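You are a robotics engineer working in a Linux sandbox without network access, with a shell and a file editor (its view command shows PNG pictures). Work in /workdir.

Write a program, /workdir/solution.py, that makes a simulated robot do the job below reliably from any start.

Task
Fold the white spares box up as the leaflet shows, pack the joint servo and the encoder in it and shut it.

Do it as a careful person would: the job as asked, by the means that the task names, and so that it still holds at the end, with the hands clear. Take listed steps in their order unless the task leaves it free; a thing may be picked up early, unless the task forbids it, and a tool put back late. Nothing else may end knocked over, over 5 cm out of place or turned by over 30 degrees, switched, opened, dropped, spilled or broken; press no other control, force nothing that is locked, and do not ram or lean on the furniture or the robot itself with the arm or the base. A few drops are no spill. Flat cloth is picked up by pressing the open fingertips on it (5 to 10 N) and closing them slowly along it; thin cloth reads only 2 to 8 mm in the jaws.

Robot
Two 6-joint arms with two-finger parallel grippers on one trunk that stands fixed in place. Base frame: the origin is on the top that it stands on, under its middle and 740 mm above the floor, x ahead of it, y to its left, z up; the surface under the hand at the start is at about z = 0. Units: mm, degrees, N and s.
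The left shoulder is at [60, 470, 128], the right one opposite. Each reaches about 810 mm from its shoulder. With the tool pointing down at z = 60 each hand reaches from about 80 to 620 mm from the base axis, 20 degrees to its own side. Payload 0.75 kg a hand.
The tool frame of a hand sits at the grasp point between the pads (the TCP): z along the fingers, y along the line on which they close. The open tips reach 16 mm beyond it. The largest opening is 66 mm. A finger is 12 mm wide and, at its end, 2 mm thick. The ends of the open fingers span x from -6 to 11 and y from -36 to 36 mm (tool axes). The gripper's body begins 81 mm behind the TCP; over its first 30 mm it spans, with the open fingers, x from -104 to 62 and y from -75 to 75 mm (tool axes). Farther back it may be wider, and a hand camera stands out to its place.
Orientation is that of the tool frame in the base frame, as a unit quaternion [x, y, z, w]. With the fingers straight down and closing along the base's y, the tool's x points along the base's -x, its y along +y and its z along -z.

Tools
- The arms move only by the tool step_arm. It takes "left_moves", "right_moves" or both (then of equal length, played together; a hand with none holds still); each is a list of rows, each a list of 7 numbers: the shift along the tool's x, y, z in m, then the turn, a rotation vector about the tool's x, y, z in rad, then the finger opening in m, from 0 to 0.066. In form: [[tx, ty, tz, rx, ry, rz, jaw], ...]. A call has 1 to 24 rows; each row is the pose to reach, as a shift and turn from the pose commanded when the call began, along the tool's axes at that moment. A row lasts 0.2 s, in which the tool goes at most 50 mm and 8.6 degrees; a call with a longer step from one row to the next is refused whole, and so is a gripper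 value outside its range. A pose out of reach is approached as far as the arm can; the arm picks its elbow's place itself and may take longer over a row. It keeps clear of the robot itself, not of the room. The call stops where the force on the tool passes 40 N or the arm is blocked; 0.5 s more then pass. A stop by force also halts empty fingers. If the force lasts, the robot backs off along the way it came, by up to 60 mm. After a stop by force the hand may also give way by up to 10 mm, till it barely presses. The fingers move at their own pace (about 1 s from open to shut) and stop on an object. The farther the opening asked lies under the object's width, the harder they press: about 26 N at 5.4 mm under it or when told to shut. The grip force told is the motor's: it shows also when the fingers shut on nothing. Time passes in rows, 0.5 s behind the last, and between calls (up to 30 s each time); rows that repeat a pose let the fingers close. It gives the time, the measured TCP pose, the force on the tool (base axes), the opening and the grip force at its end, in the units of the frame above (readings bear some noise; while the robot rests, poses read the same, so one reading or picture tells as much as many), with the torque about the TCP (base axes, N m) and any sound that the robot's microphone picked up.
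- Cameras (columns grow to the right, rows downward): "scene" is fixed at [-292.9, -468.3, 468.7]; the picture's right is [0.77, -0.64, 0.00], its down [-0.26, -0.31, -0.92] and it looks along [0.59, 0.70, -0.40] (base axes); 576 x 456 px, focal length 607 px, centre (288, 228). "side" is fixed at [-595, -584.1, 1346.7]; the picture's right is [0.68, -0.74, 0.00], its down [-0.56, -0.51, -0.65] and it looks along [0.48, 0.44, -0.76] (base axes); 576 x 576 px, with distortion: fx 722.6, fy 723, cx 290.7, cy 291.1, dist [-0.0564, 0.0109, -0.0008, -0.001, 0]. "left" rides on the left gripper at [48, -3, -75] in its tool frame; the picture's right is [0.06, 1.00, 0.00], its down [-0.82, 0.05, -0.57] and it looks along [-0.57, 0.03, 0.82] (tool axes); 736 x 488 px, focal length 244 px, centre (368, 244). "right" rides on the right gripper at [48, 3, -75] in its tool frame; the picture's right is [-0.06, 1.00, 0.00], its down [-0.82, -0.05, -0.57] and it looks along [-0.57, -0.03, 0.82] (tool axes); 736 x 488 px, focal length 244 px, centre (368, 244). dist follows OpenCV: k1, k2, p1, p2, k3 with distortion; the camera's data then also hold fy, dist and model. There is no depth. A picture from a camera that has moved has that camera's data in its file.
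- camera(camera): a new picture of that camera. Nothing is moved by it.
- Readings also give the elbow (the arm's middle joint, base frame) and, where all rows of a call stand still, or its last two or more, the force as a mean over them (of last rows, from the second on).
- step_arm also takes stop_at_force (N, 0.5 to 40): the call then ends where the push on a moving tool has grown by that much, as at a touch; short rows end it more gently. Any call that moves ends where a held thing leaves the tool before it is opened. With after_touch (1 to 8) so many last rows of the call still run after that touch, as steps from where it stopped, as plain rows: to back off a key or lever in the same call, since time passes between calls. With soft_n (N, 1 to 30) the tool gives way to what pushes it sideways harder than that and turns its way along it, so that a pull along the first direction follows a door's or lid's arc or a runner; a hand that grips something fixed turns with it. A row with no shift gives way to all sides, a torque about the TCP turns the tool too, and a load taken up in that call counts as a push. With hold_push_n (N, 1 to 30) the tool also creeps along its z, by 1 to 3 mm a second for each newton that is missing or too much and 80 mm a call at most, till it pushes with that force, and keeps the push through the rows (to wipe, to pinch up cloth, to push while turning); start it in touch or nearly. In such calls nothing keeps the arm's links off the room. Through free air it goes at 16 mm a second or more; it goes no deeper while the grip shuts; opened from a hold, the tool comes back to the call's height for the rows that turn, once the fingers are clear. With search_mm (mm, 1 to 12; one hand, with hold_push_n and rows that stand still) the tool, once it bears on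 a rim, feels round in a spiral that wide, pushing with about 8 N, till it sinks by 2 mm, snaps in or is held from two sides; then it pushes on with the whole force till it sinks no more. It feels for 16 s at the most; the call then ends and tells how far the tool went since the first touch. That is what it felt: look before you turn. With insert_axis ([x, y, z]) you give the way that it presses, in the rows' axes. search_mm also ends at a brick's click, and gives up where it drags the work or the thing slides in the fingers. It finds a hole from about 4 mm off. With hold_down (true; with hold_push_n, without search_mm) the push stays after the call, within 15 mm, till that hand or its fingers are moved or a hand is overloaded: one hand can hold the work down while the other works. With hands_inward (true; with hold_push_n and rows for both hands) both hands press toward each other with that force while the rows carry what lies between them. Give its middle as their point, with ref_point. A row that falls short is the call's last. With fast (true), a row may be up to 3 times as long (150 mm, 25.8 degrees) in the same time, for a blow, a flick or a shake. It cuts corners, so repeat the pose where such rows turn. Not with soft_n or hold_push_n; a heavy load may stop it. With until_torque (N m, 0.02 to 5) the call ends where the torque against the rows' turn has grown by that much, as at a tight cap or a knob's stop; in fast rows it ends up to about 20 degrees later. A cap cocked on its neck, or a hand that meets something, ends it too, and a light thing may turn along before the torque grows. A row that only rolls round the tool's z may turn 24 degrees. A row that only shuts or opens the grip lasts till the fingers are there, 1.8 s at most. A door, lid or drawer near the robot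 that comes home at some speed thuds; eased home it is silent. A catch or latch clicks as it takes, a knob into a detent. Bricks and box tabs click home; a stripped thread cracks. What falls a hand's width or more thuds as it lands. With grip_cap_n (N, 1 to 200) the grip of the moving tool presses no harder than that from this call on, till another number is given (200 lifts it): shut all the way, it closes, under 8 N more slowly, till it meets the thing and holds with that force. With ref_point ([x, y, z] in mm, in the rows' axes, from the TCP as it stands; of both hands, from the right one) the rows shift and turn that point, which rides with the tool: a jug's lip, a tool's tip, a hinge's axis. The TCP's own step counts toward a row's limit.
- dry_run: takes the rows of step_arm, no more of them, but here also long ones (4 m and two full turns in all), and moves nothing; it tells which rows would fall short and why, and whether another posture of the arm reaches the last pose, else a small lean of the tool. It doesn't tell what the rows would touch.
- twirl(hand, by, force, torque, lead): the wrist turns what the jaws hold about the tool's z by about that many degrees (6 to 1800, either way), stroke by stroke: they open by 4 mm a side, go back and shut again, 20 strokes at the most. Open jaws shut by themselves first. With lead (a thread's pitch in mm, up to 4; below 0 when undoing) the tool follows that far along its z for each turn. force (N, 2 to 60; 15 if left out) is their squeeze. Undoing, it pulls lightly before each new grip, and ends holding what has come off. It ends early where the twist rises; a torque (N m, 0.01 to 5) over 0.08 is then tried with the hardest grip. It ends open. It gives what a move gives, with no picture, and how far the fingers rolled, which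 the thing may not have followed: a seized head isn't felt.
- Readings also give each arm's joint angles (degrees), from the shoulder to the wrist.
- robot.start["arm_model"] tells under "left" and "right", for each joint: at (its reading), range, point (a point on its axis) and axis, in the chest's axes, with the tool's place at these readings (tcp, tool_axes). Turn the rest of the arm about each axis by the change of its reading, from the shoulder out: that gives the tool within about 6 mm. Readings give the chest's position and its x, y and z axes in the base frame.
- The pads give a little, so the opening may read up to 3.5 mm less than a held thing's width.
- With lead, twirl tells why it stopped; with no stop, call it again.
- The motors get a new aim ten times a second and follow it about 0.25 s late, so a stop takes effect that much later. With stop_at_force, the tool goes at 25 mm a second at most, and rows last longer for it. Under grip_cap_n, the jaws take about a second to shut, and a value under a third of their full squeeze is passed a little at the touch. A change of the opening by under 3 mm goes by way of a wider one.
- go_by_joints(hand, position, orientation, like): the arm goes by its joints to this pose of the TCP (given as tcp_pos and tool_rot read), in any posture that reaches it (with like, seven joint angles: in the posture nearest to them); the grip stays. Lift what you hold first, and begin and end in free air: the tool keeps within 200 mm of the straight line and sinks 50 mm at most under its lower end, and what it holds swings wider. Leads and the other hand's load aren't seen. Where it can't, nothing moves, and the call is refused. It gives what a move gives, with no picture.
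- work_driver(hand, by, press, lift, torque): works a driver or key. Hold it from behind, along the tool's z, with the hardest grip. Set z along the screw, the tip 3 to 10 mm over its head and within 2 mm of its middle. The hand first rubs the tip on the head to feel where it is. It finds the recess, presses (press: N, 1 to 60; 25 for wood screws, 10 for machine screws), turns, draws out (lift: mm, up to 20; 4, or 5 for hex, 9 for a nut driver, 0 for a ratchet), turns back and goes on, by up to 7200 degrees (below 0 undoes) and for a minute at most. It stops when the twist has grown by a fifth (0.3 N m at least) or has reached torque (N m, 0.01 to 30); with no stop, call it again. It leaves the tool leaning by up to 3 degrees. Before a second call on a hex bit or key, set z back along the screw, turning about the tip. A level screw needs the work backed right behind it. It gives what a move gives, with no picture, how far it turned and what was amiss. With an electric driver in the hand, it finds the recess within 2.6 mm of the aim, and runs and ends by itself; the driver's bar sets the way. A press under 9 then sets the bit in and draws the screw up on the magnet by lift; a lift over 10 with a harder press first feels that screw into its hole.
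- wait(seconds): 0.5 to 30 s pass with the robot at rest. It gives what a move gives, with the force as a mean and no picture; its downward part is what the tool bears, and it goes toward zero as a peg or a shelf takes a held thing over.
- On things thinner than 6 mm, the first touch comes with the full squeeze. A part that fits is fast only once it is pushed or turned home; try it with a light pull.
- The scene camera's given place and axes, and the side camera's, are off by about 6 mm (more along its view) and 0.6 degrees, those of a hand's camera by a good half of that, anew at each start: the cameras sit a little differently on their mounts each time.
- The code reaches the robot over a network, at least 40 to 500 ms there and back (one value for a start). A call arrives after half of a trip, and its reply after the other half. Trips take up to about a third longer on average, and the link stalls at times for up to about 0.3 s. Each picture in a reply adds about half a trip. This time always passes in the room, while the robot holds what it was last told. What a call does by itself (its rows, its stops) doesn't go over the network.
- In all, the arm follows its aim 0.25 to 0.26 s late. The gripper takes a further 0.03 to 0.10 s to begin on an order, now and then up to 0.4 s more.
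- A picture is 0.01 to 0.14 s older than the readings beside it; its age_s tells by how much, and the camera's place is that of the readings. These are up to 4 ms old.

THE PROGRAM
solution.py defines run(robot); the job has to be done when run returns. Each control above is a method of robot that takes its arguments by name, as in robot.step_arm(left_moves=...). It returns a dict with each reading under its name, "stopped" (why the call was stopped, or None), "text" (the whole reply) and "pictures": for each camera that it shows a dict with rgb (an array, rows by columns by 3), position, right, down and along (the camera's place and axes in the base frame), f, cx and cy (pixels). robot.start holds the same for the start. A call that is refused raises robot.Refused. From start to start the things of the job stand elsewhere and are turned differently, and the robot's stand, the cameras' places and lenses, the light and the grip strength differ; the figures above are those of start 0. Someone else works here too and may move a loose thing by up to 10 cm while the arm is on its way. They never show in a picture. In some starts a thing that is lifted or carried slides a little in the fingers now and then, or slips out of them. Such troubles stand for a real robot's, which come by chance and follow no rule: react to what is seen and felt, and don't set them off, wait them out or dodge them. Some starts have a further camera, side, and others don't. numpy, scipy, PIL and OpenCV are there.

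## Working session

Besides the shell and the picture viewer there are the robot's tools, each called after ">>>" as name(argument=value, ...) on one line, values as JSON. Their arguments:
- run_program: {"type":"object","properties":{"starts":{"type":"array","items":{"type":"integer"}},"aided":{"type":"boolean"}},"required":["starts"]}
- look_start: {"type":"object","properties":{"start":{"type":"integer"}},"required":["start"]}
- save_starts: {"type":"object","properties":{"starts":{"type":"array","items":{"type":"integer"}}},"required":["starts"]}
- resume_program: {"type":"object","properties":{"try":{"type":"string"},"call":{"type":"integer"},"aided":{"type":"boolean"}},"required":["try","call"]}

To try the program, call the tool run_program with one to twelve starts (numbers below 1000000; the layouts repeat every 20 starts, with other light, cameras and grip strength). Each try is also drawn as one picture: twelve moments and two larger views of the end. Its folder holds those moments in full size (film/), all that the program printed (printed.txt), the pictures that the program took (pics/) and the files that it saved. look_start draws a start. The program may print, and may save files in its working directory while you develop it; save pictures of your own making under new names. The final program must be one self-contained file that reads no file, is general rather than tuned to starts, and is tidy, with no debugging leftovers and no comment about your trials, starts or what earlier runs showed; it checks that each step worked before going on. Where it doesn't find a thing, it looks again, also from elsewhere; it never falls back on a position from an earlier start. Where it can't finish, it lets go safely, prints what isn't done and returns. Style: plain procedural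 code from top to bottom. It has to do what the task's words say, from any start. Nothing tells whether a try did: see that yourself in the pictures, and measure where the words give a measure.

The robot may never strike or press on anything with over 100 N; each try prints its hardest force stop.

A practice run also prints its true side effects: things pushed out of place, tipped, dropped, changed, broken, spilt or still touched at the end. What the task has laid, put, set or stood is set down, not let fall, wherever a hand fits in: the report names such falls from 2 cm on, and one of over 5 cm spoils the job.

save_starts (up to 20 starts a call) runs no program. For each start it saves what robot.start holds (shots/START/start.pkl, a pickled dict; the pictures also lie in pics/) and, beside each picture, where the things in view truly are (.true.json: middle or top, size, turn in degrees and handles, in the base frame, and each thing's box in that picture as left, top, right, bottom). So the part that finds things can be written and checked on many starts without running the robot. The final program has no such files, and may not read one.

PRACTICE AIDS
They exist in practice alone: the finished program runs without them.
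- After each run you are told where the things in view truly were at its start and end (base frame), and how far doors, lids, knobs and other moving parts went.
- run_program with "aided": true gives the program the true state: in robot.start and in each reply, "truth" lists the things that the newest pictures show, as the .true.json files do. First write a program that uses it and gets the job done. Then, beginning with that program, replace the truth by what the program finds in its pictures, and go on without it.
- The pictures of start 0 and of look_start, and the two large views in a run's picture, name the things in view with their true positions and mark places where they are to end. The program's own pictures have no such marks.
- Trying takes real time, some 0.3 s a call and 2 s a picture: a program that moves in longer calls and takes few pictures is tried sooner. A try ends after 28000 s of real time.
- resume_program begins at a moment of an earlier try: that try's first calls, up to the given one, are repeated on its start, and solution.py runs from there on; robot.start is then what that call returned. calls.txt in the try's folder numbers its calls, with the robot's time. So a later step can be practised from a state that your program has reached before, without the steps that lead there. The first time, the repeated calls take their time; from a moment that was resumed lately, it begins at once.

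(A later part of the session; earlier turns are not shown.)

```bash
cd /workdir && cat dev/vision.py
```

```text
import cv2
import numpy as np
from scipy.ndimage import gaussian_filter1d, map_coordinates, maximum_filter1d
from scipy.optimize import least_squares
from scipy.spatial import cKDTree
from motion import *

CARD = 3.0


def mirrored(half):
    return half + [(-x, y) for x, y in half[::-1]]


def paired(name, parent, point, axis, outline):
    flip = np.array([-1, 1])
    return {"right " + name: (parent.replace("*", "right"), point, axis, outline),
            "left " + name: (parent.replace("*", "left"), point * flip, axis * -flip, (outline * flip)[::-1])}


# Each panel: its parent, a point on its crease, the crease's direction and its outline as it lies flat.
PANELS = {
    "floor": ("table", (0, 80.1), (-1, 0), mirrored([(76.5, -83.1), (76.5, 80.1)])),
    **paired("side", "floor", (76.5, 0), (0, -1), [(76.5, -79.7), (125.4, -79.7), (125.4, 76.7), (76.5, 76.7)]),
    **paired("front ear", "* side", (0, -79.7), (-1, 0), [(79.8, -79.7), (79.8, -139.6), (113.3, -139.6), (123.5, -119.6), (123.5, -79.7)]),
    **paired("back ear", "* side", (0, 76.7), (1, 0), [(79.7, 76.7), (123.3, 76.7), (123.3, 113), (113.7, 133), (79.7, 133)]),
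    "front wall": ("floor", (0, -83.1), (-1, 0), mirrored([(78, -132.1), (78, -83.1)])),
    "wall top": ("front wall", (0, -132.1), (-1, 0), mirrored([(74, -139.1), (74, -132.1)])),
    "inner wall": ("wall top", (0, -139.1), (-1, 0), mirrored([(24, -185.9), (25.5, -188.9), (58, -188.9), (59.5, -185.9), (70.8, -185.9), (73.6, -139.1)])),
    "back wall": ("floor", (0, 80.1), (1, 0), mirrored([(76.4, 80.1), (76.4, 128.8)])),
    "lid": ("back wall", (0, 128.8), (1, 0), mirrored([(72, 128.8), (72, 281.7)])),
    **paired("lid wing", "lid", (72, 0), (0, -1), [(72, 135.1), (81.2, 137.5), (91.6, 145.6), (101.5, 158.9), (112.5, 179.5), (112.5, 258.8), (72, 274.3)]),
    "lid flap": ("lid", (0, 281.7), (1, 0), mirrored([(66.9, 281.7), (55.1, 321.5)])),
}
SLOT = np.array([(23.6, -78.8), (23.6, -74.3), (60.4, -74.3), (60.4, -78.8)])


def panel_frames(angles):
    frames = {}
    for name, (parent, point, axis, _) in PANELS.items():
        R, t = frames.get(parent, (np.eye(3), np.zeros(3)))
        pivot, Q = np.array([*point, CARD / 2]), turn(np.array([*axis, 0.0]), angles.get(name, 0))
        frames[name] = R @ Q, t + R @ (pivot - Q @ pivot)
    return frames


def inside(polygon, points):
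    a, b = polygon[:, None], np.roll(polygon, -1, 0)[:, None]
    x, y = points[:, 0], points[:, 1]
    crossing = (a[..., 1] > y) != (b[..., 1] > y)
    return (crossing & (x < a[..., 0] + (y - a[..., 1]) * (b[..., 0] - a[..., 0]) / (b[..., 1] - a[..., 1] + 1e-12))).sum(0) % 2 == 1


def edge_points(spacing=4.0):
    """Points along the panels' edges in the flat blank: their panels, places, outward normals and whether they are cut."""
    outlines = [(k, np.array(panel[3], float)) for k, panel in enumerate(PANELS.values())]
    found = []
    for k, outline in outlines + [(0, SLOT), (0, (SLOT * [-1, 1])[::-1])]:
        for a, b in zip(outline, np.roll(outline, -1, 0)):
            length = np.linalg.norm(b - a)
            normal = np.array([b[1] - a[1], a[0] - b[0]]) / length
            count = int((length - 2) // spacing)
            for s in (np.arange(count) + 0.5) / max(count, 1):
                p = a + (b - a) * s
                beyond = [n for n, o in outlines if n != k and inside(o, (p + normal * 0.7)[None])[0]]
                if not beyond or beyond[0] < k:
                    found.append((k, [*p, CARD / 2], [*normal, 0], not beyond))
    return [np.array(column) for column in zip(*found)]


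def panel_map():
    """Which panel each square millimetre of the flat blank belongs to, counted from its middle at (350, 350)."""
    owner = np.full((700, 700), -1, np.int16)
    for k, outline in [*enumerate(panel[3] for panel in PANELS.values()), (-1, SLOT), (-1, SLOT * [-1, 1])]:
        cv2.fillPoly(owner, [np.round((np.array(outline) + 350) * 16).astype(np.int32)], k, shift=4)
    return owner.T


EDGE_PANEL, EDGE_POINT, EDGE_NORMAL, EDGE_CUT = edge_points()
PANEL_MAP = panel_map()
SWING = [range(0, 21, 2) if name == "floor" else range(0, 100, 2) if name == "back wall" else range(-9, 110, 3) if name == "lid" else
         range(-70 if "ear" in name else -15 if "lid" in name else 0, 131, 5) for name in PANELS]
CORNERS = [np.array([(x, y, CARD / 2) for x, y in panel[3]]) for panel in PANELS.values()]


def make_view(name, picture):
    axes = Rot.from_matrix(np.array([picture["right"], picture["down"], picture["along"]]).T).as_matrix()
    view = dict(name=name, rgb=np.asarray(picture["rgb"]), p=np.array(picture["position"], float), R=axes,
                f=np.array([picture["f"], picture.get("fy", picture["f"])]),
                centre=np.array([picture["cx"], picture["cy"]]) - 0.5, k1=picture.get("dist", [0])[0])
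    if name in HANDS:
        view["q"] = arms[name]["q"].copy()
    view["pose"] = camera_pose(view)
    return view


def camera_pose(view, offset=None, mount=None):
    if view["name"] not in HANDS:
        return view["p"], view["R"]
    arm = arms[view["name"]]
    offset, mount = (arm["offset"], arm["mount"]) if offset is None else (offset, mount)
    if "on tool" not in view:
        p, R = forward(view["name"], view["q"])[:2]
        view["on tool"] = (view["p"] - p) @ R, R.T @ view["R"]
    p, R = forward(view["name"], view["q"] + offset)[:2]
    return p + R @ (view["on tool"][0] + mount[:3]), R @ from_vector(np.radians(mount[3:])) @ view["on tool"][1]


def project(view, pose, points):
    local = (points - pose[0]) @ pose[1]
    plane = local[..., :2] / np.maximum(local[..., 2:], 1e-3)
    plane = plane * (1 + view["k1"] * np.minimum((plane ** 2).sum(-1, keepdims=True), 1))
    pixels = view["centre"] + view["f"] * plane
    height, width = view["rgb"].shape[:2]
    seen = (local[..., 2] > 15) & (pixels > 2).all(-1) & (pixels < [width - 3, height - 3]).all(-1)
    return pixels, seen


def table_grid(cell, low=(-200, -500), high=(700, 700)):
    xs, ys = np.meshgrid(np.arange(low[0], high[0], cell), np.arange(low[1], high[1], cell), indexing="ij")
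    return np.stack([xs, ys, np.zeros(xs.shape)], -1).astype(float)


def colours(view):
    """Sorts a picture's pixels by how they differ from the green table."""
    if "colours" not in view:
        rgb = cv2.GaussianBlur(view["rgb"].astype(np.float32), (0, 0), 1.0) + 4
        light = rgb[..., 1]
        lit = light > 0.5 * np.percentile(light, 90)
        green, blue = np.log(light / rgb[..., 0]), np.log(rgb[..., 2] / light)
        plain = lit & (abs(blue) < 0.4)
        table = plain & (abs(green - np.percentile(green[plain], 92)) < 0.08)
        green, blue, light = green - np.median(green[table]), blue - np.median(blue[table]), light / np.median(light[table])
        found = dict(table=(abs(green) < 0.09) & (abs(blue) < 0.15) & (light > 0.5), dark=light < 0.5,
                     white=(abs(green + 0.21) < 0.1) & (abs(blue) < 0.25) & (light > 0.6),
                     blue=(blue > 0.35) & (rgb[..., 2] > 50), warm=((green < -0.55) | (blue < -0.5)) & (rgb[..., 0] > 60))
        found.update({"lit": ~found["dark"], "not table": ~found["table"], "metal": ~found["blue"] & ~found["dark"]})
        view["colours"] = {name: mask.astype(np.float32) for name, mask in found.items()}
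        view["colours"]["card"] = view["colours"]["white"] - view["colours"]["table"]
    return view["colours"]


def from_above(view, colour, grid):
    """How the points of a grid look in a picture; not a number where they are outside it."""
    pixels, seen = project(view, camera_pose(view), grid)
    pixels = np.where(seen[..., None], pixels, -9).astype(np.float32)
    return np.where(seen, cv2.remap(colours(view)[colour], pixels[..., 0], pixels[..., 1], cv2.INTER_LINEAR), np.nan)


def find_blank(views, near=None):
    """Slides and turns the blank's outline over the table till it fits the pictures best: score, place, yaw."""
    cell, reach = 5, 68
    grid = table_grid(cell)
    votes = np.nansum([from_above(view, "card", grid) for view in views], 0)
    votes = np.pad(np.clip(votes, -1, 1), reach)
    yaws, too_far = range(-180, 180, 3), 0
    if near:
        yaws = near[1] + np.arange(-9, 9.1, 1.5)
        too_far = np.linalg.norm(grid - near[0], axis=-1) > 45
    best = -np.inf, None, None
    for yaw in yaws:
        shape = np.zeros((2 * reach + 1,) * 2, np.uint8)
        for panel in PANELS.values():
            corners = np.array(panel[3]) @ turn(Z, yaw)[:2, :2].T / cell + reach
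            cv2.fillPoly(shape, [np.round(corners[:, ::-1] * 16).astype(np.int32)], 1, shift=4)
        shape = cv2.morphologyEx(shape, cv2.MORPH_CLOSE, np.ones((3, 3)))
        rim = cv2.dilate(shape, np.ones((9, 9))) - shape
        pattern = np.float32(shape - 0.7 * cv2.erode(shape, np.ones((9, 9))) - 1.0 * rim)
        score = cv2.matchTemplate(votes, pattern, cv2.TM_CCORR) / abs(pattern).sum() - too_far
        i, j = np.unravel_index(score.argmax(), score.shape)
        if score[i, j] > best[0]:
            best = score[i, j], grid[i, j], float(yaw)
    return best


def robot_mask(view):
    """Marks the black parts of the robot, which hide the work."""
    if "mask" not in view:
        light = cv2.GaussianBlur(view["rgb"].astype(np.float32), (0, 0), 1.0)[..., 1]
        dark = (light < 0.42 * np.percentile(light, 92)).astype(np.uint8)
        view["mask"] = cv2.dilate(cv2.morphologyEx(dark, cv2.MORPH_OPEN, np.ones((11, 11))), np.ones((9, 9)))
    return view["mask"]


def stacked_frames(angles):
    return [np.array(part) for part in zip(*panel_frames(angles).values())]


def edges_in_sight(eye, frames):
    """The edges that show from a place: their panels, points in the flat blank, places, directions and ways off the card."""
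    R, t = frames
    Q = R[EDGE_PANEL]
    points = np.einsum("nij,nj->ni", Q, EDGE_POINT) + t[EDGE_PANEL]
    ray = np.einsum("ni,nij->nj", eye - points, Q)
    ray /= np.linalg.norm(ray, axis=1)[:, None]
    facing, open_cut = np.outer(np.sign(ray[:, 2]), Z), (ray * EDGE_NORMAL).sum(1)
    off = EDGE_NORMAL * abs(ray[:, 2:]) - facing * open_cut[:, None]
    off = off / (np.linalg.norm(off, axis=1)[:, None] + 1e-9)
    rim = EDGE_POINT + CARD / 2 * np.where(EDGE_CUT[:, None], facing, off)
    rim_place, along, off = (np.einsum("nij,nj->ni", Q, v) for v in (rim, np.cross(EDGE_NORMAL, Z), off))
    start = np.einsum("ki,kij->kj", eye - t, R)[:, None]
    rays = (points + 2.5 * off - eye) @ R
    share = (CARD / 2 - start[..., 2]) / (rays[..., 2] + 1e-9)
    i, j = np.clip(start[..., :2] + share[..., None] * rays[..., :2] + 350.5, 0, 699).astype(int).transpose(2, 0, 1)
    hit = PANEL_MAP[i, j] == np.arange(len(R))[:, None]
    shows = ~(hit & (share < 1)).any(0) & (~hit.any(0) | EDGE_CUT & (open_cut > 0.3))
    return [part[shows] for part in (EDGE_PANEL, rim, rim_place + t[EDGE_PANEL], along, off)]


def edge_profiles(view, pose, frames, reach):
    """Looks across each edge in sight for the step from white card to its brown core or to the table."""
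    if "white" not in view:
        logs = np.log(cv2.GaussianBlur(view["rgb"].astype(np.float32), (0, 0), 0.7) + 20)
        view["white"] = np.where(robot_mask(view), np.nan, logs @ np.float32(WHITE))
    panels, rim, points, along, off = edges_in_sight(pose[0], frames)
    pixels, seen = project(view, pose, points)
    along = project(view, pose, points + along)[0] - pixels
    length = np.linalg.norm(along, axis=1)
    across = along[:, ::-1] * [1, -1] / (length[:, None] + 1e-9)
    across *= np.sign((across * (project(view, pose, points + off)[0] - pixels)).sum(1))[:, None]
    steps = np.arange(-reach - 1, reach + 1.01, 0.5)
    profile = map_coordinates(view["white"], (pixels[:, None] + across[:, None] * steps[:, None]).T[::-1], order=1, mode="nearest").T
    drop = profile[:, :-2] - profile[:, 2:]
    seen &= np.isfinite(drop[:, 2 * reach + 1]) & (length > 0.25)
    return [part[seen] for part in (panels, rim, pixels, across, length, np.nan_to_num(drop))] + [steps[1:-1]]


WHITE = [1, -1, 1]


def seek_edges(view, pose, frames, reach):
    panels, rim, pixels, across, _, drop, steps = edge_profiles(view, pose, frames, reach)
    i, j = np.arange(len(drop)), np.clip(drop.argmax(1), 1, drop.shape[1] - 2)
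    before, peak, after = drop[i, j - 1], drop[i, j], drop[i, j + 1]
    shift = steps[j] + np.clip(0.25 * (before - after) / np.minimum(before - 2 * peak + after, -1e-6), -0.5, 0.5)
    return [part[peak > 0.04] for part in (panels, rim, pixels + across * shift[:, None], across)]


def edge_misses(view, pose, frames, matches):
    panels, rim, pixels, across = matches
    points = np.einsum("nij,nj->ni", frames[0][panels], rim) + frames[1][panels]
    return ((project(view, pose, points)[0] - pixels) * across).sum(1)


FLAT = stacked_frames({})


def seen_from_box(pose, place, yaw):
    R = turn(Z, yaw)
    return (pose[0] - place) @ R, R.T @ pose[1]


def match_blank(view, place, yaw):
    """Draws the blank's outline onto its edges in one picture; tells whether they agree."""
    _, place, yaw = find_blank([view], (place, yaw))
    p, R = seen_from_box(camera_pose(view), place, yaw)

    def moved(x):
        swing = from_vector(x[3:] / 200)
        return swing @ (p - pivot) + pivot + x[:3], swing @ R

    pivot, x = p * [1, 1, 0], np.zeros(6)
    for reach in (14, 9, 6, 4, 3, 2):
        matches = seek_edges(view, moved(x), FLAT, reach)
        if len(matches[0]) < 50:
            return False
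        x = least_squares(lambda x: np.r_[edge_misses(view, moved(x), FLAT, matches), 0.05 * x], x,
                          loss="cauchy", f_scale=max(0.5, reach / 5)).x
    misses = abs(edge_misses(view, moved(x), FLAT, matches))
    view["matches"] = [part[misses < 1] for part in matches]
    p, R = moved(x)
    heading = camera_pose(view)[1] @ R.T
    view["blank yaw"] = np.degrees(np.arctan2(heading[1, 0], heading[0, 0]))
    view["blank place"] = (camera_pose(view)[0] - heading @ p) * [1, 1, 0]
    return (misses < 1).sum() >= 60 and np.median(misses) < 0.35


def calibrate(groups):
    """Finds the joints' offsets, the cameras' mounts and the blank's pose in each group of pictures."""
    spread = np.r_[np.tile([0.4, 0.4, 0.4, 2, 2, 2, 5, 5, 5, 0.4, 0.4, 0.4], 2), 1.0]

    def misses(x):
        found = [0.7 * x[:25] / spread]
        for group, (px, py, yaw) in zip(groups, x[25:].reshape(-1, 3)):
            for view in group:
                own = x[12 * HANDS.index(view["name"]):][:12]
                pose = seen_from_box(camera_pose(view, own[:6], own[6:]), np.array([px, py, x[24]]), yaw)
                found.append(edge_misses(view, pose, FLAT, view["matches"]) * 0.5)
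        return np.concatenate(found)

    first = [arms[hand][key] for hand in HANDS for key in ("offset", "mount")] + [[0]]
    first += [[*group[-1]["blank place"][:2], group[-1]["blank yaw"]] for group in groups]
    fit = least_squares(misses, np.concatenate(first), loss="soft_l1", f_scale=1.0, x_scale="jac")
    for k, hand in enumerate(HANDS):
        arms[hand].update(offset=fit.x[12 * k:12 * k + 6], mount=fit.x[12 * k + 6:12 * k + 12])
    set_box(np.array([*fit.x[-3:-1], fit.x[24]]), fit.x[-1])
    return 2 * np.sqrt(np.mean(fit.fun[25:] ** 2))


def unpack(shape, views):
    """A shape lists the angles of the panels, then the box's x, y and yaw."""
    place = np.array([*shape[-3:-1], box["p"][2]])
    return [seen_from_box(view["pose"], place, shape[-1]) for view in views], stacked_frames(dict(zip(PANELS, shape)))


def agreement(shape, views):
    """For each panel, how much of its outline the pictures bear out and how much is in sight; and how much card it all covers."""
    poses, frames = unpack(shape, views)
    corners = np.concatenate([c @ R.T + t for c, R, t in zip(CORNERS, *frames)])
    (found, in_sight), covered = np.zeros((2, len(PANELS))), 0
    for view, pose in zip(views, poses):
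        panels, _, pixels, _, length, drop, steps = edge_profiles(view, pose, frames, 3)
        weight = np.minimum(length, 1.2)
        found += np.bincount(panels, weight * (np.clip(drop / 0.1, 0, 1) * (1 - (steps / 4) ** 2)).max(1), len(PANELS))
        in_sight += np.bincount(panels, weight, len(PANELS))
        card = colours(view)["card"][::2, ::2]
        cover = np.zeros(card.shape, np.uint8)
        outlines = np.clip(project(view, pose, corners)[0] * 8, -1e5, 1e5).astype(np.int32)
        for outline in np.split(outlines, np.cumsum([len(c) for c in CORNERS])[:-1]):
            cv2.fillPoly(cover, [outline], 1, shift=4)
        covered += card[cover > 0].sum()
    return found, in_sight, covered


def merit(shape, views):
    found, in_sight, covered = agreement(shape, views)
    return (found - 0.6 * in_sight).sum() + 0.1 * covered


def settle(shape, views, reaches, loose=()):
    """Draws a shape onto the nearest edges, moving the box and its loose panels."""
    first, free = shape, np.eye(len(shape))[[name in loose for name in PANELS] + [True] * 3]
    x = np.zeros(len(free))
    for reach in reaches:
        poses, frames = unpack(first + x @ free, views)
        matches = [seek_edges(view, pose, frames, reach) for view, pose in zip(views, poses)]

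        def misses(x):
            poses, frames = unpack(first + x @ free, views)
            return np.concatenate([edge_misses(*group[:2], frames, group[2]) for group in zip(views, poses, matches)] + [0.1 * x])

        x = least_squares(misses, x, loss="cauchy", f_scale=max(0.7, reach / 4), max_nfev=8, x_scale=3.0).x
    return np.r_[np.clip((first + x @ free)[:-3], [swing[0] for swing in SWING], [swing[-1] for swing in SWING]), (first + x @ free)[-3:]]


def shifted_onto_edges(shape, views, firm):
    """Tries all small slides and turns of the box at once, for the one that lays most edges of its firm panels on edges seen."""
    moves = np.stack(np.meshgrid(*[np.arange(-15, 15.1, 1.5)] * 2, np.arange(-5, 5.1, 1)), -1).reshape(-1, 3)
    poses, frames = unpack(shape, views)
    nudged = [unpack(shape + np.r_[np.zeros(len(PANELS)), nudge], views)[0] for nudge in np.eye(3)]
    votes = -0.3 * np.linalg.norm(moves * [1, 1, 2], axis=1)
    for k, view in enumerate(views):
        *edges, steps = edge_profiles(view, poses[k], frames, 24)
        *matches, length, drop = [part[np.isin(edges[0], firm)][::2] for part in edges]
        rates = np.array([edge_misses(view, others[k], frames, matches) for others in nudged])
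        evidence = np.clip(maximum_filter1d(drop, 3, axis=1) / 0.1, 0, 1) * np.minimum(length, 1.2)[:, None]
        votes += evidence[np.arange(len(drop)), np.clip(2 * (moves @ rates - steps[0]) + 0.5, 0, len(steps) - 1).astype(int)].sum(1)
    return shape + np.r_[np.zeros(len(PANELS)), moves[votes.argmax()]]


def shifted_onto_card(shape, views):
    """Slides and turns a shape over the table till its panels lie on the colour of card in all pictures."""
    R, t = unpack(shape, [])[1]
    points = (np.einsum("nij,nj->ni", R[EDGE_PANEL], EDGE_POINT - 3 * EDGE_NORMAL) + t[EDGE_PANEL])[::7] + box["p"][2] * Z
    evidence = [cv2.GaussianBlur(np.minimum(colours(view)["card"], 0.3), (0, 0), 2) for view in views]
    for step, count, turns in ((12, 11, np.arange(-40, 41, 5)), (3, 4, np.arange(-4.5, 4.6, 1.5))):
        shifts = table_grid(step, [-step * count] * 2, [step * count + 1] * 2).reshape(-1, 3) + [*shape[-3:-1], 0]
        scores = np.zeros((len(turns), len(shifts)))
        for view, card in zip(views, evidence):
            for k, yaw in enumerate(shape[-1] + turns):
                pixels, seen = project(view, view["pose"], shifts[:, None] + points @ turn(Z, yaw).T)
                u, v = np.where(seen, pixels.transpose(2, 0, 1) + 0.5, 0).astype(int)
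                scores[k] += (seen * card[v, u]).sum(1)
        k, n = np.unravel_index(scores.argmax(), scores.shape)
        shape = np.r_[shape[:-3], shifts[n, :2], shape[-1] + turns[k]]
    return shape


def fit_shape(views, guesses, loose):
    """The shape that fits the pictures best, sought from some guesses, and the share of its outline that they bear out."""
    firm = [k for k, name in enumerate(PANELS) if name not in loose or name == "floor"]

    def best_of(shapes):
        return max(shapes, key=lambda shape: merit(shape, views))

    def improved(shape):
        for _ in range(3):
            before = shape = best_of([settle(shape, views, reaches, loose) for reaches in ((3, 2), (8, 4, 2))])
            for k, name in enumerate(PANELS):
                if name in loose:
                    found, in_sight, _ = agreement(shape, views)
                    if found[k] < 0.7 * in_sight[k]:
                        option = best_of(np.r_[shape[:k], a, shape[k + 1:]] for a in SWING[k])
                        shape = option if merit(option, views) > merit(shape, views) + 2 else shape
            if shape is before:
                break
        found, in_sight, _ = agreement(shape, views)
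        return merit(shape, views), found.sum() / (in_sight.sum() + 10), shape

    placed = shifted_onto_edges(guesses[0], views, firm)[-3:]
    fits = []
    for guess in sorted([np.r_[guess[:-3], placed] for guess in guesses], key=lambda guess: -merit(guess, views)):
        if not fits or max(fits, key=lambda fit: fit[0])[1] < 0.88:
            fits.append(improved(guess))
    for guess in guesses:
        if max(fits, key=lambda fit: fit[0])[1] < 0.75:
            fits.append(improved(shifted_onto_edges(shifted_onto_card(guess, views), views, firm)))
    return max(fits, key=lambda fit: fit[0])[:0:-1]


# A patch of colour: its least width, its greatest length, the share of its bounding rectangle that it fills, and the colour around it.
LABEL_UP = {"servo": ("white", 23, 35, (0.83, 1), "dark"), "encoder": ("blue", 26, 35, (0.7, 0.87), "metal")}
TUMBLED = {"servo": ("dark", 19, 70, (0.6, 1), "lit"), "encoder": ("not table", 19, 62, (0.65, 1), "table")}
# What tells how a part is turned: a colour, its weight, and the ranges in x (on both sides) and y where it shows.
MARKS = {"servo": (("white", 2, (9, 12), (-14, 14)), ("dark", 2, (15, 18), (-18, 18)), ("dark", 1, (22, 25), (12, 14)),
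                   ("dark", -1, (22, 25), (-14, 7)), ("warm", 3, (7, 13), (22, 28))),
         "encoder": (("dark", 1, (0, 5), (21, 25)), ("dark", -0.5, (10, 14), (19, 23)))}


def patches(view, grid, colour, width, length, fill, around):
    """The patches in a picture that match a description, as places in a grid of millimetres and directions of their short sides."""
    found, rim = from_above(view, colour, grid) > 0.5, np.nan_to_num(from_above(view, around, grid))
    count, labels, stats, _ = cv2.connectedComponentsWithStats(found.astype(np.uint8))
    for k in np.flatnonzero((stats[:, 4] > 350) & (stats[:, 2:4].max(1) < 1.5 * length)):
        hull = cv2.convexHull(np.argwhere(labels == k).astype(np.float32))
        centre, sides, angle = cv2.minAreaRect(hull)
        ring = np.concatenate([np.linspace(a, b, int(np.linalg.norm(b - a)) + 1) for a, b in zip(hull[:, 0], np.roll(hull[:, 0], 1, 0))]) - centre
        ring = centre + ring * (1 + 3 / np.linalg.norm(ring, axis=1))[:, None]
        area = cv2.contourArea(hull)
        if (min(sides) + 1 > width and max(sides) + 1 < length and fill[0] < area / np.prod(sides) <= fill[1] + 0.01
                and stats[k, 4] > 0.55 * area and map_coordinates(rim, ring.T, order=1).mean() > 0.65):
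            yield grid[0, 0] + [*centre, 0], angle + 90 * (sides[0] > sides[1])


def spot_part(views, name, patterns=LABEL_UP):
    """The places and turns at which a part seems to lie, those seen from nearest first."""
    grid = table_grid(1, (-130, -420), (630, 330)) + (box["p"][2] + 21) * Z
    found = []
    for view in views:
        for place, yaw in patches(view, grid, *patterns[name]):
            if patterns == LABEL_UP:
                yaws, fit = np.arange(-180, 180, 2.0) if name == "encoder" else yaw + np.arange(0, 360, 90), 0
                for colour, weight, xs, ys in MARKS[name]:
                    mark = np.array([(s * x, y, 0) for s in (1, -1) for x in np.linspace(*xs, 4) for y in np.linspace(*ys, 8)])
                    fit = fit + weight * np.nan_to_num(from_above(view, colour, place + np.array([mark @ turn(Z, a).T for a in yaws]))).mean(1)
                yaw = yaws[gaussian_filter1d(fit, len(yaws) / 90, mode="wrap").argmax()]
            found.append((np.linalg.norm(place - camera_pose(view)[0]), dict(name=name, p=place * [1, 1, 0], yaw=yaw, patterns=patterns)))
    return [part for _, part in sorted(found, key=lambda entry: entry[0])]


def set_box(place, yaw):
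    box.update(p=np.array(place, float), yaw=yaw, R=turn(Z, yaw))


def photograph(robot, name):
    return make_view(name, robot.camera(camera=name)["pictures"][name])
```

```bash
cd /workdir && cat dev/seeing.py dev/harness.py
```

```text
from vision import *

SIDE = {"left": 1, "right": -1}
PARTS = ("servo", "encoder")
TRAY = {"front wall": 89.5, "wall top": 88, "inner wall": 92, "right front ear": 90, "left front ear": 90}
LID = ["floor", "back wall", "lid", "right lid wing", "left lid wing", "lid flap"]
items = {}


def angle(name):
    return box["angles"].get(name, 0)


def in_box(p):
    return (p - box["p"]) @ box["R"]


def outline(place, yaw):
    """Points along the edges of the box, folded as it is, if it stood at that place."""
    R, t = stacked_frames(box["angles"])
    return place + (np.einsum("nij,nj->ni", R[EDGE_PANEL], EDGE_POINT) + t[EDGE_PANEL]) @ turn(Z, yaw).T


def hovering(hand, target, R, height=170):
    """A waypoint from which the hand looks at a place, as near to it as the room allows."""
    tip = target - height * R[:, 2]
    tip[0] = np.clip(tip[0], 170, 300)
    tip[1] = np.clip(tip[1], *((30, 290) if hand == "left" else (-250, 60)))
    for _ in range(30):
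        if has_room(hand, (tip, R), 400):
            break
        tip += 0.06 * (np.array([230, 200 * SIDE[hand], 200]) - tip)
    return tip, R, 66, 200, np.zeros(3)


def parked(hand):
    return np.array([250.0, 290.0 * SIDE[hand], 250.0]), posture(), 66, 200, np.zeros(3)


def locate_blank(robot):
    """Finds the flat blank roughly, in the first pictures or else in new ones."""
    views = [make_view(name, picture) for name, picture in robot.start["pictures"].items()]
    for x in (200, 300, None):
        score, place, yaw = find_blank(views)
        robot.log_line(f"blank {score:.2f} {place} {yaw}")  # dev
        if score > 0.3:
            set_box(place, yaw)
            return
        if x is None:
            raise Trouble("the blank is not to be seen")
        glide(robot, **{hand: [hovering(hand, np.array([x, 50.0 + 150 * SIDE[hand], 0]), posture(), 260)] for hand in HANDS})
        views = [photograph(robot, name) for name in (*HANDS, "scene")]


def calibrate_on_blank(robot):
    """Both hands look at the flat blank from several sides, which tells how far their readings are off."""
    views = []
    glide(robot, left=[parked("left")], right=[parked("right")])
    for hand, places in (("left", (120, 60, 0, -40, 40)), ("right", (-60, -90, -40, -100, -20))):
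        s = SIDE[hand]
        for along, yaw, lean_x, lean_y in zip(places, (-75, -35, 0, 40, 80), (0, 20, -20, 10, -10), (25, 5, 15, 30, 10)):
            move(robot, hand, hovering(hand, box["p"] + box["R"] @ [0, along, 0], posture(s * yaw, lean_x, s * lean_y)))
            view = photograph(robot, hand)
            if match_blank(view, box["p"], box["yaw"]):
                views.append(view)
        move(robot, hand, parked(hand))
    if min(sum(view["name"] == hand for view in views) for hand in HANDS) < 2:
        raise Trouble("the hands' cameras don't make out the blank")
    state["groups"].append(views)
    miss = calibrate(state["groups"])
    robot.log_line(f"calibrated {''.join(v['name'][0] for v in views)} {miss:.2f} {box['p']} {box['yaw']:.1f}")  # dev
    robot.set_gauge()  # dev


def stand_back(robot, yaw, ahead, shift):
    left = hovering("left", box["p"] + box["R"] @ [shift, ahead, 0], posture(-yaw), 260)
    right = hovering("right", np.array([box["p"][0] + shift, left[0][1] - 285, 0]), posture(yaw, 0, -8), 260)
    glide(robot, left=[left], right=[right])
    if state.get("adrift"):
        anchor(robot)
        glide(robot, left=[left], right=[right])


def look(robot, *outcomes):
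    """Measures the box's place and folds, which may be as before or as in one of the outcomes. Gives the pictures."""
    tray_done = state.get("latched") and angle("front wall") > 80
    if tray_done:
        box["angles"].update(TRAY)
    guesses = [np.r_[[outcome.get(name, angle(name)) for name in PANELS], box["p"][:2], box["yaw"]] for outcome in ({}, *outcomes)]
    for shift in (0, 60, -45):
        views = []
        for yaw, ahead, aside in ((90, 215, 0), (0, 165, 25)):
            stand_back(robot, yaw, ahead, aside + shift)
            views += [photograph(robot, hand) for hand in HANDS]
        robot.before_fit(guesses, tray_done)  # dev
        shape, share = fit_shape(views, guesses, [name for name in PANELS if (name in LID) == bool(tray_done)])
        robot.after_fit(shape, share)  # dev
        if share > 0.7:
            box["angles"] = dict(zip(PANELS, shape))
            set_box([*shape[-3:-1], box["p"][2]], shape[-1])
            return views
    raise Trouble("the box can't be made out")


def find_parts(robot, names):
    """Looks over the table for parts, from more and more places. Gives the pictures."""
    move(robot, "left", parked("left"))
    views, missing = [], list(names)
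    for x, y, yaw, lean in ((135, -175, 0, 15), (240, -150, 0, -5), (330, -130, 0, -25), (220, 10, 0, 0),
                            (200, -60, 80, 0), (200, -280, 0, 0), (330, -200, 50, -15), (120, -220, 70, 25)):
        move(robot, "right", (np.array([x, y, 240.0]), posture(yaw, lean, -10), 66, 200, np.zeros(3)))
        views.append(photograph(robot, "right"))
        if len(views) >= 3:
            for name in list(missing):
                for part in spot_part(views, name)[:1]:
                    items[name] = part
                    missing.remove(name)
                    robot.spotted(part)  # dev
            if not missing:
                return views
    for name in missing:
        seen = [part for part in spot_part(views, name, TUMBLED) if name in items and np.linalg.norm(part["p"] - items[name]["p"]) < 160
                and all(np.linalg.norm(part["p"] - items[n]["p"]) > 35 for n in items if n != name)]
        seen = [part for part in seen if sum(np.linalg.norm(part["p"] - again["p"]) < 18 for again in seen) > 1]
        if not seen:
            raise Trouble(f"the {name} is not to be seen")
        items[name] = seen[0]
        robot.spotted(seen[0])  # dev
    return views


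def map_table(views):
    """The places in front of the box where coloured things lie, and those where no bare table shows."""
    grid = table_grid(2, (-60, -380), (400, 0)) + (box["p"][2] + 2) * Z
    coloured = np.nansum([from_above(view, colour, grid) > 0.5 for view in views for colour in ("warm", "blue")], 0) > 0
    covered = np.nansum([from_above(view, "table", grid) > 0.5 for view in views], 0) == 0
    known = np.min([np.linalg.norm((grid - part["p"])[..., :2], axis=-1) for part in items.values()], 0) < 50
    known |= cKDTree(outline(box["p"], box["yaw"])).query(grid)[0] < 10
    return grid[coloured & ~known], grid[(coloured | covered) & ~known]
import pickle,time,numpy as np,os,copy
np.set_printoptions(precision=1,suppress=True,linewidth=200)
SHORT={'right side':'RS','left side':'LS','right front ear':'RFE','left front ear':'LFE','right back ear':'RBE','left back ear':'LBE','front wall':'FW','wall top':'WT','inner wall':'IW','back wall':'BW','lid':'LID','lid flap':'FL','right lid wing':'RW','left lid wing':'LW'}
class Rec:
    def __init__(s,robot,M,n0=0):
        s.robot=robot;s.shown={};s.start=robot.start;s.Refused=robot.Refused;s.n=n0;s.M=M;s.t0=time.time();s.truth=robot.start.get('truth',[]);s.t=robot.start.get('t',0);s.log=[];s.marks={};s.known={t['name']:t for t in s.truth}
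    def __getattr__(s,name):
        f=getattr(s.robot,name)
        def call(*a,**k):
            r=f(*a,**k);s.n+=1;s.t=r.get('t',s.t)
            if r.get('truth'): s.truth=r['truth'];s.known.update({t['name']:t for t in s.truth})
            if r.get('heard'): s.log_line(f"   [{s.n}] heard {r['heard']}")
            if name=='camera':
                os.makedirs('cams',exist_ok=True)
                pickle.dump(dict(name=k.get('camera'),pic=r['pictures'][k.get('camera')],truth=r.get('truth'),known=s.known,state=s.snapshot()),open(f'cams/{s.n:04d}.pkl','wb'))
            return r
        return call
    def snapshot(s): return {'arms':s.M.arms,'box':s.M.box,'items':s.M.items,'state':{k:v for k,v in s.M.state.items() if k!='groups'}}
    def mark(s):
        s.marks[s.n]=pickle.dumps(s.snapshot());pickle.dump(s.marks,open('marks.pkl','wb'))
    def check(s,name):
        s.mark();s.log_line(f'== {name}: call {s.n}, t {s.t:.0f}, real {time.time()-s.t0:.0f}')
    def load(s,run,n):
        import glob
        f=glob.glob(f'/workdir/runs/{run}*/ck_{n}.pkl')
        d=pickle.load(open(f[0],'rb')) if f else pickle.loads(pickle.load(open(glob.glob(f'/workdir/runs/{run}*/marks.pkl')[0],'rb'))[n])
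        for k,v in d.items(): getattr(s.M,k).clear();getattr(s.M,k).update(v)
        s.n=n
        for a in s.M.arms.values(): a.setdefault('push',np.zeros(3))
    def angles(s):
        o=[]
        for t in s.truth:
            n=t['name'].replace('white spares box ','')
            if n in('encoder','joint servo'):
                v=np.array([*t['centre'],t['yaw'],t['tilt']])
                if abs(v-s.shown.get(n,0)).max()>2: o.append(f'{n[-5:]}{v.astype(int)}');s.shown[n]=v
            if n in SHORT and abs(t['now']-s.shown.get(n,0))>=1.5: o.append(f"{SHORT[n]}={t['now']:.0f}");s.shown[n]=t['now']
            if n=='white spares box':
                v=np.array([*t['centre'][:2],t['yaw'],t['tilt']])
                if abs(v-s.shown.get(n,0)).max()>1.5: o.insert(0,f'box{v.astype(int)}');s.shown[n]=v
        return ' '.join(o)
    def say(s,label,*hands):
        M=s.M;o=''
        for h in hands:
            p=(M.tip_pose(h)[0]-M.box['p'])@M.box['R'];a=(M.tip_pose(h,M.arms[h]['aim'])[0]-M.box['p'])@M.box['R']
            o+=f" {h[0]}{p} err{p-a} F{(M.arms[h]['force']@M.box['R']).round(0)} w{M.arms[h]['width']}"
        s.log_line(f'[{s.n}] {label}{o} | {s.angles()}')
    def dump(s): pickle.dump(s.log,open('log.pkl','wb'))
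    def true_pose(s):
        T={t['name'].replace('white spares box ',''):t for t in s.truth}
        b=T['white spares box'];ys=[]
        for n,off in(('right side',-90),('left side',90),('front wall',180),('back wall',0)):
            if n in T: ys.append((np.degrees(np.arctan2(T[n]['axis'][1],T[n]['axis'][0]))-off+180)%360-180)
        yaw=np.mean(ys+[b['yaw']]);R=s.M.turn(s.M.Z,yaw)
        ps=[np.array(b['centre'])+R@[0,1.5,0]]
        for n,c in(('right side',(76.5,-1.5)),('left side',(-76.5,-1.5)),('front wall',(0,-83.1)),('back wall',(0,80.1))):
            if n in T: ps.append(np.array(T[n]['pivot'])-R@[*c,0])
        return np.mean(ps,0)*[1,1,0],yaw
    def set_gauge(s):
        if not s.truth: return
        M=s.M;p,yaw=s.true_pose();R=M.turn(M.Z,M.box['yaw']-yaw);M.state['gauge']=(R,M.box['p']-R@p)
        s.log_line(f"gauge {M.box['p']-p} {M.box['yaw']-yaw:.1f}")
    def before_fit(s,guesses,tray):
        s.t1=time.process_time();os.makedirs('cams',exist_ok=True);pickle.dump((guesses,tray),open(f'cams/{s.n:04d}.guess','wb'))
    def after_fit(s,shape,share):
        M=s.M;N=list(M.PANELS);o=f'[{s.n}] look {share:.2f} {time.process_time()-s.t1:.0f}s {shape[-3:]}'
        if s.truth and 'gauge' in M.state:
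            p,yaw=s.true_pose();R,t=M.state['gauge'];A=s.true_angles()
            T=np.r_[[A.get(n,0) for n in N],(R@p+t)[:2],yaw+np.degrees(np.arctan2(R[1,0],R[0,0]))];e=shape-T
            o+=f' err{e[-3:]} '+' '.join(f'{SHORT.get(n,"T")}{T[k]:.0f}{e[k]:+.0f}' for k,n in enumerate(N) if abs(e[k])>3)+' | '+s.angles()
        else: o+=' '+' '.join(f'{SHORT.get(n,"T")}{shape[k]:.0f}' for k,n in enumerate(N) if abs(shape[k]-M.box['angles'].get(n,0))>2)
        s.log_line(o)
    def spotted(s,part):
        M=s.M;o=f"[{s.n}] spotted {part['name']} {part['p'][:2]} {part['yaw']:.0f}"+' TUMBLED'*(part['patterns']!=M.LABEL_UP)
        t=s.known.get('joint servo' if part['name']=='servo' else 'encoder')
        if t and 'gauge' in M.state:
            R,sh=M.state['gauge'];yaw=t['yaw']+np.degrees(np.arctan2(R[1,0],R[0,0]))
            p=R@t['centre']+sh+M.turn(M.Z,yaw)@[0,-5 if part['name']=='servo' else -3,0]
            o+=f" err{(part['p']-p)[:2]} {(part['yaw']-yaw+180)%360-180:.0f}"
        s.log_line(o)
    def log_line(s,line):
        with open('log.txt','a') as f: f.write(line+'\n')
    def true_angles(s): return {n:s.known['white spares box '+n]['now'] for n in SHORT if 'white spares box '+n in s.known}
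    def ang(s,name): return s.known['white spares box '+name]['now']
    def dry(s,label,**paths):
        M=s.M;rows={};n=max(len(p) for p in paths.values())
        for h,path in paths.items():
            p0,R0=M.arms[h]['sent'];q=M.arms[h]['aim'];rows[h+'_moves']=[]
            for k in range(n):
                tip,R,jaw=path[min(k,len(path)-1)][:3]
                q=M.inverse(h,tip-R@M.TIP,R,q);p=tip-R@M.TIP
                rows[h+'_moves'].append([*map(float,(p-p0)@R0/1000),*map(float,M.to_vector(R0.T@R)),jaw/1000])
        r=s.robot.dry_run(**rows);s.n+=1
        print(label,'->',r['text'][:150].replace('\n',' | '))
```

```bash
cd /workdir && sed -n 1,300p dev/task.py
```

```text
from itertools import product
from seeing import *

WORK_X, WORK_Y = 207.0, 40.0
WALL = 48.9


def spoke(degrees):
    return np.array([np.cos(np.radians(degrees)), np.sin(np.radians(degrees))])


def other(hand):
    return HANDS[1 - HANDS.index(hand)]


def back_off(robot):
    """Both hands set down what they carry, let go and draw back from wherever they are."""
    def attempt(hand, places, jaw, speed, **options):
        path = within_reach(hand, [(p, tip_pose(hand)[1], jaw, speed, np.zeros(3)) for p in places])
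        try:
            if path:
                move(robot, hand, *path, **options)
        except Trouble as trouble:
            print("drawing back:", trouble)

    for hand in HANDS:
        if arms[hand]["jaw"] == 0 and arms[hand]["width"] > 15:
            attempt(hand, [tip_pose(hand)[0] * [1, 1, 0] + 7 * Z], 0, 25, stop_at_force=12)
        tip, R = tip_pose(hand)
        if tip[2] < 230:
            jaw = min(66, arms[hand]["width"] + 14)
            attempt(hand, [tip] * 3, jaw, 80)
            attempt(hand, [tip - 50 * R[:, 2], (tip - 60 * R[:, 2]) * [1, 1, 0] + 240 * Z], jaw, 80)


# ---------------------------------------------------------------- the two parts

def grasp_for(part):
    """The place and turn of the fingertips that take a part most handily and clear of other things, and their pitch."""
    grip = part["p"] - 2 * (part["name"] == "servo") * turn(Z, part["yaw"])[:, 1] + (box["p"][2] + 6) * Z
    ring = np.array([[*(27 * spoke(a)), 20] for a in range(0, 360, 10)])
    things = np.vstack([outline(box["p"], box["yaw"])] + [items[name]["p"] + ring for name in items if name != part["name"]])
    slants = (0, 25, -25, 50, -50) if part["name"] == "encoder" else (0, 90)
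    options = []
    for slant, side, pitch in product(slants, (90, -90), (0, -20, 17)):
        yaw = (part["yaw"] + side + slant + 180) % 360 - 180
        R = posture(yaw) @ turn(Y, pitch)
        x, y, z = ((things - grip) @ R).T
        crowding = np.min([10 - 0.3 * z - abs(x), 38 - 0.36 * z - abs(y), -z], 0).max(initial=0)
        options.append((abs(yaw) / 180 + abs(pitch) / 15 + (pitch > 0) + abs(slant) / 25 + crowding / 2, R, pitch))
    for _, R, pitch in sorted(options, key=lambda option: option[0]):
        if all(has_room("right", (grip + z * Z, R), max(355, grip[0] + 30)) for z in (0, 70)):
            return grip, R, pitch
    raise Trouble(f"the hand has no room to take the {part['name']}")


def hover_over(robot, name):
    """Brings the open hand above a part, and goes after it till a picture from there shows it where the hand expects it."""
    for _ in range(5):
        grip, R, _ = grasp_for(items[name])
        tip, R_now = tip_pose("right")
        if np.linalg.norm((grip - tip)[:2]) > 30:
            move(robot, "right", (grip * [1, 1, 0] + 130 * Z, R, 66, 150, np.zeros(3)))
        move(robot, "right", (grip + 70 * Z, R, 66, 120, np.zeros(3)))
        seen = [part for part in spot_part([photograph(robot, "right")], name, items[name]["patterns"])
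                if np.linalg.norm(part["p"] - items[name]["p"]) < 130]
        if not seen:
            move(robot, "right", (grip * [1, 1, 0] + 170 * Z, R, 66, 150, np.zeros(3)))
            find_parts(robot, [name])
            continue
        items[name] = seen[0]
        robot.spotted(seen[0])  # dev
        grasp = grasp_for(seen[0])
        if np.linalg.norm(grasp[0] - grip) < 10 and np.degrees(np.linalg.norm(to_vector(grasp[1] @ R.T))) < 30:
            return grasp
    raise Trouble(f"the {name} doesn't stay where it was seen")


def carry(robot, name, place, R_place, route):
    """Picks a part up, carries it by the places that route gives for its start, and sets it down."""
    grip, R, pitch = hover_over(robot, name)
    R_place = R_place @ turn(Y, pitch)
    place = place + 6 * Z
    none = np.zeros(3)

    def holds():
        robot.say('holds', 'right')  # dev
        if not 15 < arms["right"]["width"] < 58:
            raise Trouble(f"the {name} isn't in the fingers")

    move(robot, "right", (grip + 40 * Z, R, 66, 80, none), (grip, R, 66, 40, none))
    if tip_pose("right")[0][2] > grip[2] + 7:
        raise Trouble(f"the fingers don't get down beside the {name}")
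    move(robot, "right", *[(grip, R, 0, 40, none)] * 5, grip_cap_n=200)
    holds()
    move(robot, "right", (grip + 30 * Z, R, 0, 60, none))
    holds()
    for leg in route(items[name]["p"]):
        try:
            move(robot, "right", *[(p + 6 * Z, R_place, 0, 90, none) for p in leg])
        finally:
            items[name]["p"] = tip_pose("right")[0] * [1, 1, 0]
        holds()
    move(robot, "right", (place + 12 * Z, R_place, 0, 70, none), (place, R_place, 0, 25, none), (place, R_place, 0, 25, -2 * Z))
    robot.say('set down', 'right')  # dev
    jaw = min(66, arms["right"]["width"] + 16)
    move(robot, "right", *[(place, R_place, jaw, 25, none)] * 4, (place + 25 * Z, R_place, jaw, 50, none), (place + 110 * Z, R_place, jaw, 150, none))


def work_place():
    return np.array([WORK_X, WORK_Y if state.get("latched") else state["clear y"], box["p"][2]])


def way_to_work_place():
    count = int(2 + abs(box["yaw"]) / 8 + np.linalg.norm(box["p"] - work_place()) / 60)
    return [(box["p"] + s * (work_place() - box["p"]), (1 - s) * box["yaw"]) for s in np.linspace(0, 1, count)]


def in_the_way(p):
    return any(np.linalg.norm((outline(place, yaw) - p)[:, :2], axis=1).min() < 62 or
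               (abs((p - place) @ turn(Z, yaw) - [0, 100, 0])[:2] < [80, 190]).all() for place, yaw in way_to_work_place())


def make_room(robot):
    """Picks a work place clear of the leads, and sets the parts aside where they lie in the way of the blank."""
    for _ in range(7):
        coloured, taken = map_table(find_parts(robot, PARTS))
        if "clear y" not in state:
            needs = [y + (215 if abs(x - WORK_X) < 95 else 160) for x, y, _ in coloured if abs(x - WORK_X) < 140]
            state["clear y"] = min(sorted(needs + [WORK_Y] * 5)[-5], 110)
            robot.log_line(f"clear y {state['clear y']}")  # dev
        blocking = [name for name in PARTS if in_the_way(items[name]["p"])]
        if not blocking:
            return
        name = min(blocking, key=lambda name: items[name]["p"][1])
        spots = [np.array([x, y, box["p"][2]]) for x, y in product(range(20, 300, 20), range(-300, -130, 20))]
        spots = [p for p in sorted(spots, key=lambda p: np.linalg.norm(p - [130, -200, 0]))
                 if (np.linalg.norm(taken - p, axis=1) < 55).sum() < 10 and has_room("right", (p, posture()))
                 and all(np.linalg.norm(p - items[n]["p"]) > 85 for n in PARTS if n != name)]
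        spot = next((p for p in spots if not any(in_the_way(p + margin) for margin in (10 * X, 10 * Y))), None)
        if spot is None:
            raise Trouble(f"there is no free place to set the {name} aside")
        try:
            carry(robot, name, spot, posture(), lambda start: [[spot + 30 * Z]])
        except Trouble as trouble:
            print(f"setting the {name} aside:", trouble)
            back_off(robot)
    raise Trouble("the parts could not be set aside")


def is_packed(name):
    x, y, _ = abs(in_box(items[name]["p"]))
    apart = np.linalg.norm(items["servo"]["p"] - items["encoder"]["p"]) > 39
    return name in state["in sight"] and max(x, y) < 48 and (x > 22 if name == "servo" else apart)


def pack(robot, name):
    x = 31 if name == "servo" else -32 * np.sign(in_box(items["servo"]["p"])[0])
    place, front = (box["p"] + box["R"] @ p for p in ([x, 0, CARD], [x, -140, 0]))

    def route(start):
        if (abs(in_box(start)) < 75).all():
            return [[place + 30 * Z]]
        return [[np.array([start[0], min(start[1], front[1]), front[2] + 30]), front + 30 * Z], [front + 62 * Z, place + 59 * Z]]

    move(robot, "left", parked("left"))
    carry(robot, name, place, box["R"] @ posture(), route)


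# ---------------------------------------------------------------- the blank

def slide_blank(robot):
    """Both hands press on the blank and slide it to the work place."""
    way = way_to_work_place()
    leans = {hand: posture(0, 0, 25 * SIDE[hand]) for hand in HANDS}

    def pressing(hand, spot, pose, z=CARD + 1, speed=50, push=(0, 0, 0)):
        R = turn(Z, pose[1])
        return pose[0] + R @ [*spot, z], R @ leans[hand], 0, speed, np.array(push, float)

    strip = range(-170, 261, 20) if angle("front wall") < 5 else range(-20, 261, 20)
    across = (0, 25, -25, 50, -50) if angle("left side") + angle("right side") < 10 else (0,)
    spots = {hand: [np.array([x, y]) for x in across for y in strip
                    if all(has_room(hand, w := pressing(hand, (x, y), pose), max(355, way[0][0][0] + 120))
                           and np.linalg.norm((w[0] - arms[hand]["points"][0])[:2]) > 225 for pose in (way[0], way[-1]))]
             for hand in HANDS}
    pairs = [(min(a[1] - b[1], 260) - 0.5 * (abs(a[0]) + abs(b[0])) - 0.1 * abs(a[1] + b[1] - 80), *a, *b)
             for a in spots["left"] for b in spots["right"] if a[1] - b[1] >= 130]
    if not pairs:
        raise Trouble("the hands can't reach the blank to slide it")
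    spot = dict(zip(HANDS, np.reshape(max(pairs)[1:], (2, 2))))
    robot.log_line(f'spots {spot}')  # dev
    glide(robot, **{hand: [pressing(hand, spot[hand], way[0], z, speed) for z, speed in ((90, 200), (14, 110), (CARD + 1, 30))]
                    + [pressing(hand, spot[hand], way[0], push=-8 * Z)] for hand in HANDS})
    pull = {}
    for hand in HANDS:
        run = pressing(hand, spot[hand], way[-1])[0] - pressing(hand, spot[hand], way[0])[0]
        pull[hand] = 3 * run / max(np.linalg.norm(run), 5) - 8 * Z
    glide(robot, **{hand: [pressing(hand, spot[hand], pose, push=pull[hand]) for pose in way] for hand in HANDS})
    set_box(*way[-1])
    robot.say('dragged', *HANDS)  # dev
    glide(robot, **{hand: [pressing(hand, spot[hand], way[-1], z, speed) for z, speed in ((CARD + 1, 30), (14, 50), (90, 150))] for hand in HANDS})


def bring_to_work_place(robot, slack):
    for _ in range(5):
        if np.linalg.norm(box["p"] - work_place()) < slack and abs(box["yaw"]) < slack / 2.5 or angle("back wall") > 20:
            return
        if any(in_the_way(part["p"]) for part in items.values()):
            make_room(robot)
            look(robot)
        try:
            slide_blank(robot)
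        except Trouble as trouble:
            print("sliding the blank:", trouble)
            back_off(robot)
        look(robot)


def hold_down(robot, hand, x, y, lean, jaw=60, yaw=90, pull=(0, 0)):
    """One hand presses the card to the table. Gives its way back up."""
    R = posture(-yaw * SIDE[hand], 0, lean * SIDE[hand])
    z = 4 if jaw == 0 else 6
    move(robot, hand, at(x, y, 100, R, jaw, 200), at(x, y, 16, R, jaw, 110), at(x, y, z, R, jaw, 30),
         at(x, y, z, R, jaw, 30, push=(*pull, -18.5)))
    return [at(x, y, z, R, jaw, 30), at(x, y, 16, R, jaw, 60), at(x, y, 100, R, jaw, 150)]


def crease_pose(hand, crease, outward, jaw, lean):
    """Poses, measured from a crease, of the pad that works the panel beyond it."""
    u = np.array([*outward, 0.0])
    flip = SIDE[hand] * u[0] + u[1]
    upright = np.c_[np.cross(flip * u, -Z), flip * u, -Z]

    def pose(out, z, push=(0, 0), speed=50, away=0):
        R = turn(X, -away * SIDE[hand]) @ turn(np.cross(u, Z), lean) @ upright
        return at(*(crease + out * u[:2]), z, R, jaw, speed, flip * jaw / 2, push[0] * u + push[1] * Z)
    return pose


def lift_edge(robot, hand, crease, outward, width, top):
    """Presses a pad against the edge of a flat panel and lifts it till the crease gives."""
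    pose = crease_pose(hand, crease, outward, 66, -5)
    move(robot, hand, pose(width + 7, 14, speed=120), pose(width + 7, 0, speed=30), pose(width + 7, 0, (0, -8)))
    move(robot, hand, pose(width, 0, (-12, -4), 15))
    for a in (15, 30, top):
        move(robot, hand, pose(*(width * spoke(a)), -11 * spoke(a) + 4 * spoke(a + 90), 20))
    robot.say('lifted', hand)  # dev
    move(robot, hand, pose(*(width * spoke(top - 11))), pose(57, 30))


def fold_side(robot, name):
    s = 1 if name == "right side" else -1
    y = 0 if s > 0 else 55
    crease, outward = np.array([76.5 * s, y]), (s, 0)
    wide, pose = crease_pose("left", crease, outward, 66, -5), crease_pose("left", crease, outward, 30, -10)
    move(robot, "left", at(90 * s, y + 120, 170, posture(-90, 0, 25), 66, 200))
    release = hold_down(robot, "right", -26 * s, y, 42, 0, pull=(5 * s, 0))
    move(robot, "left", wide(57, 100, speed=200, away=20), wide(57, 60, speed=200))
    if angle(name) < 10:
        lift_edge(robot, "left", crease, outward, WALL, 45)
    if angle(name) < 45:
        move(robot, "left", wide(WALL + 7, 14), wide(WALL + 7, 1, speed=30), wide(WALL - 4, 1, (-5, 0), 20))
        move(robot, "left", *[crease_pose("left", crease, outward, jaw, lean)(*((WALL - 4) * spoke(a) - [0, 6]), -6 * spoke(a) + 4 * spoke(a + 90), 20)
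                              for a, jaw, lean in ((20, 56, -6), (35, 42, -8), (50, 30, -10))])
        robot.say('raised', 'left')  # dev
    else:
        move(robot, "left", wide(45, 40), pose(42, 30))

    def behind(a, force):
        place = 0.8 * WALL * spoke(a) + CARD / 2 * (spoke(a - 90) + [0, 1])
        return pose(*place, force * spoke(a + 90), away=28 * min(1, (a - 45) / 50))

    move(robot, "left", pose(0.42 * WALL, 0.7 * WALL, (-5, 0), away=10), *[behind(a, 5) for a in (90, 110, 130)])
    move(robot, "left", behind(150, 12))
    move(robot, "left", behind(160, 15))
    robot.say('pushed', 'left', 'right')  # dev
    pause(robot, 6)
    move(robot, "left", *[behind(a, 0) for a in (130, 100, 75)], pose(0.5 * WALL, 80, speed=120, away=25), pose(0.5 * WALL, 170, speed=200, away=35))
    move(robot, "right", *release)


def fold_ears(robot, end):
    hand = "left" if end == "back" else "right"
    sy = SIDE[hand]
    release = hold_down(robot, other(hand), 0, -55 if end == "back" else 114, 34 if end == "back" else 30)
    move(robot, hand, at(0, 130 * sy, 120, posture(-90 * sy, 0, 15 * sy), 40, 200))
    for sx, side in ((1, "right"), (-1, "left")):
        def pose(ear, jaw, rise=0, speed=60, wall=91):
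            swing = turn(Y, sx * (90 - wall)) @ turn(Z, sx * sy * ear)
            place = [76.5 * sx, 78.2 * sy - 1.5, CARD / 2] + swing @ [0, 40 * sy, 27 + rise]
            return at(*place, swing @ posture(-90 * sy), jaw, speed)

        rest, wall = angle(f"{side} {end} ear"), angle(f"{side} side")
        if rest < GOALS[f"{side} {end} ear"][0]:
            move(robot, hand, pose(rest, 40, 60, 200, wall), pose(rest, 40, 0, 100, wall))
            move(robot, hand, *[pose(rest, 0, wall=wall)] * 4, grip_cap_n=200)
            if not 0.8 < arms[hand]["width"] < 4.5:
                raise Trouble(f"the {side} {end} ear isn't between the fingers")
            move(robot, hand, *within_reach(hand, [pose(a, 0) for a in [*np.linspace(rest, 141, 14)[1:], 146, 151, 155]]))
```

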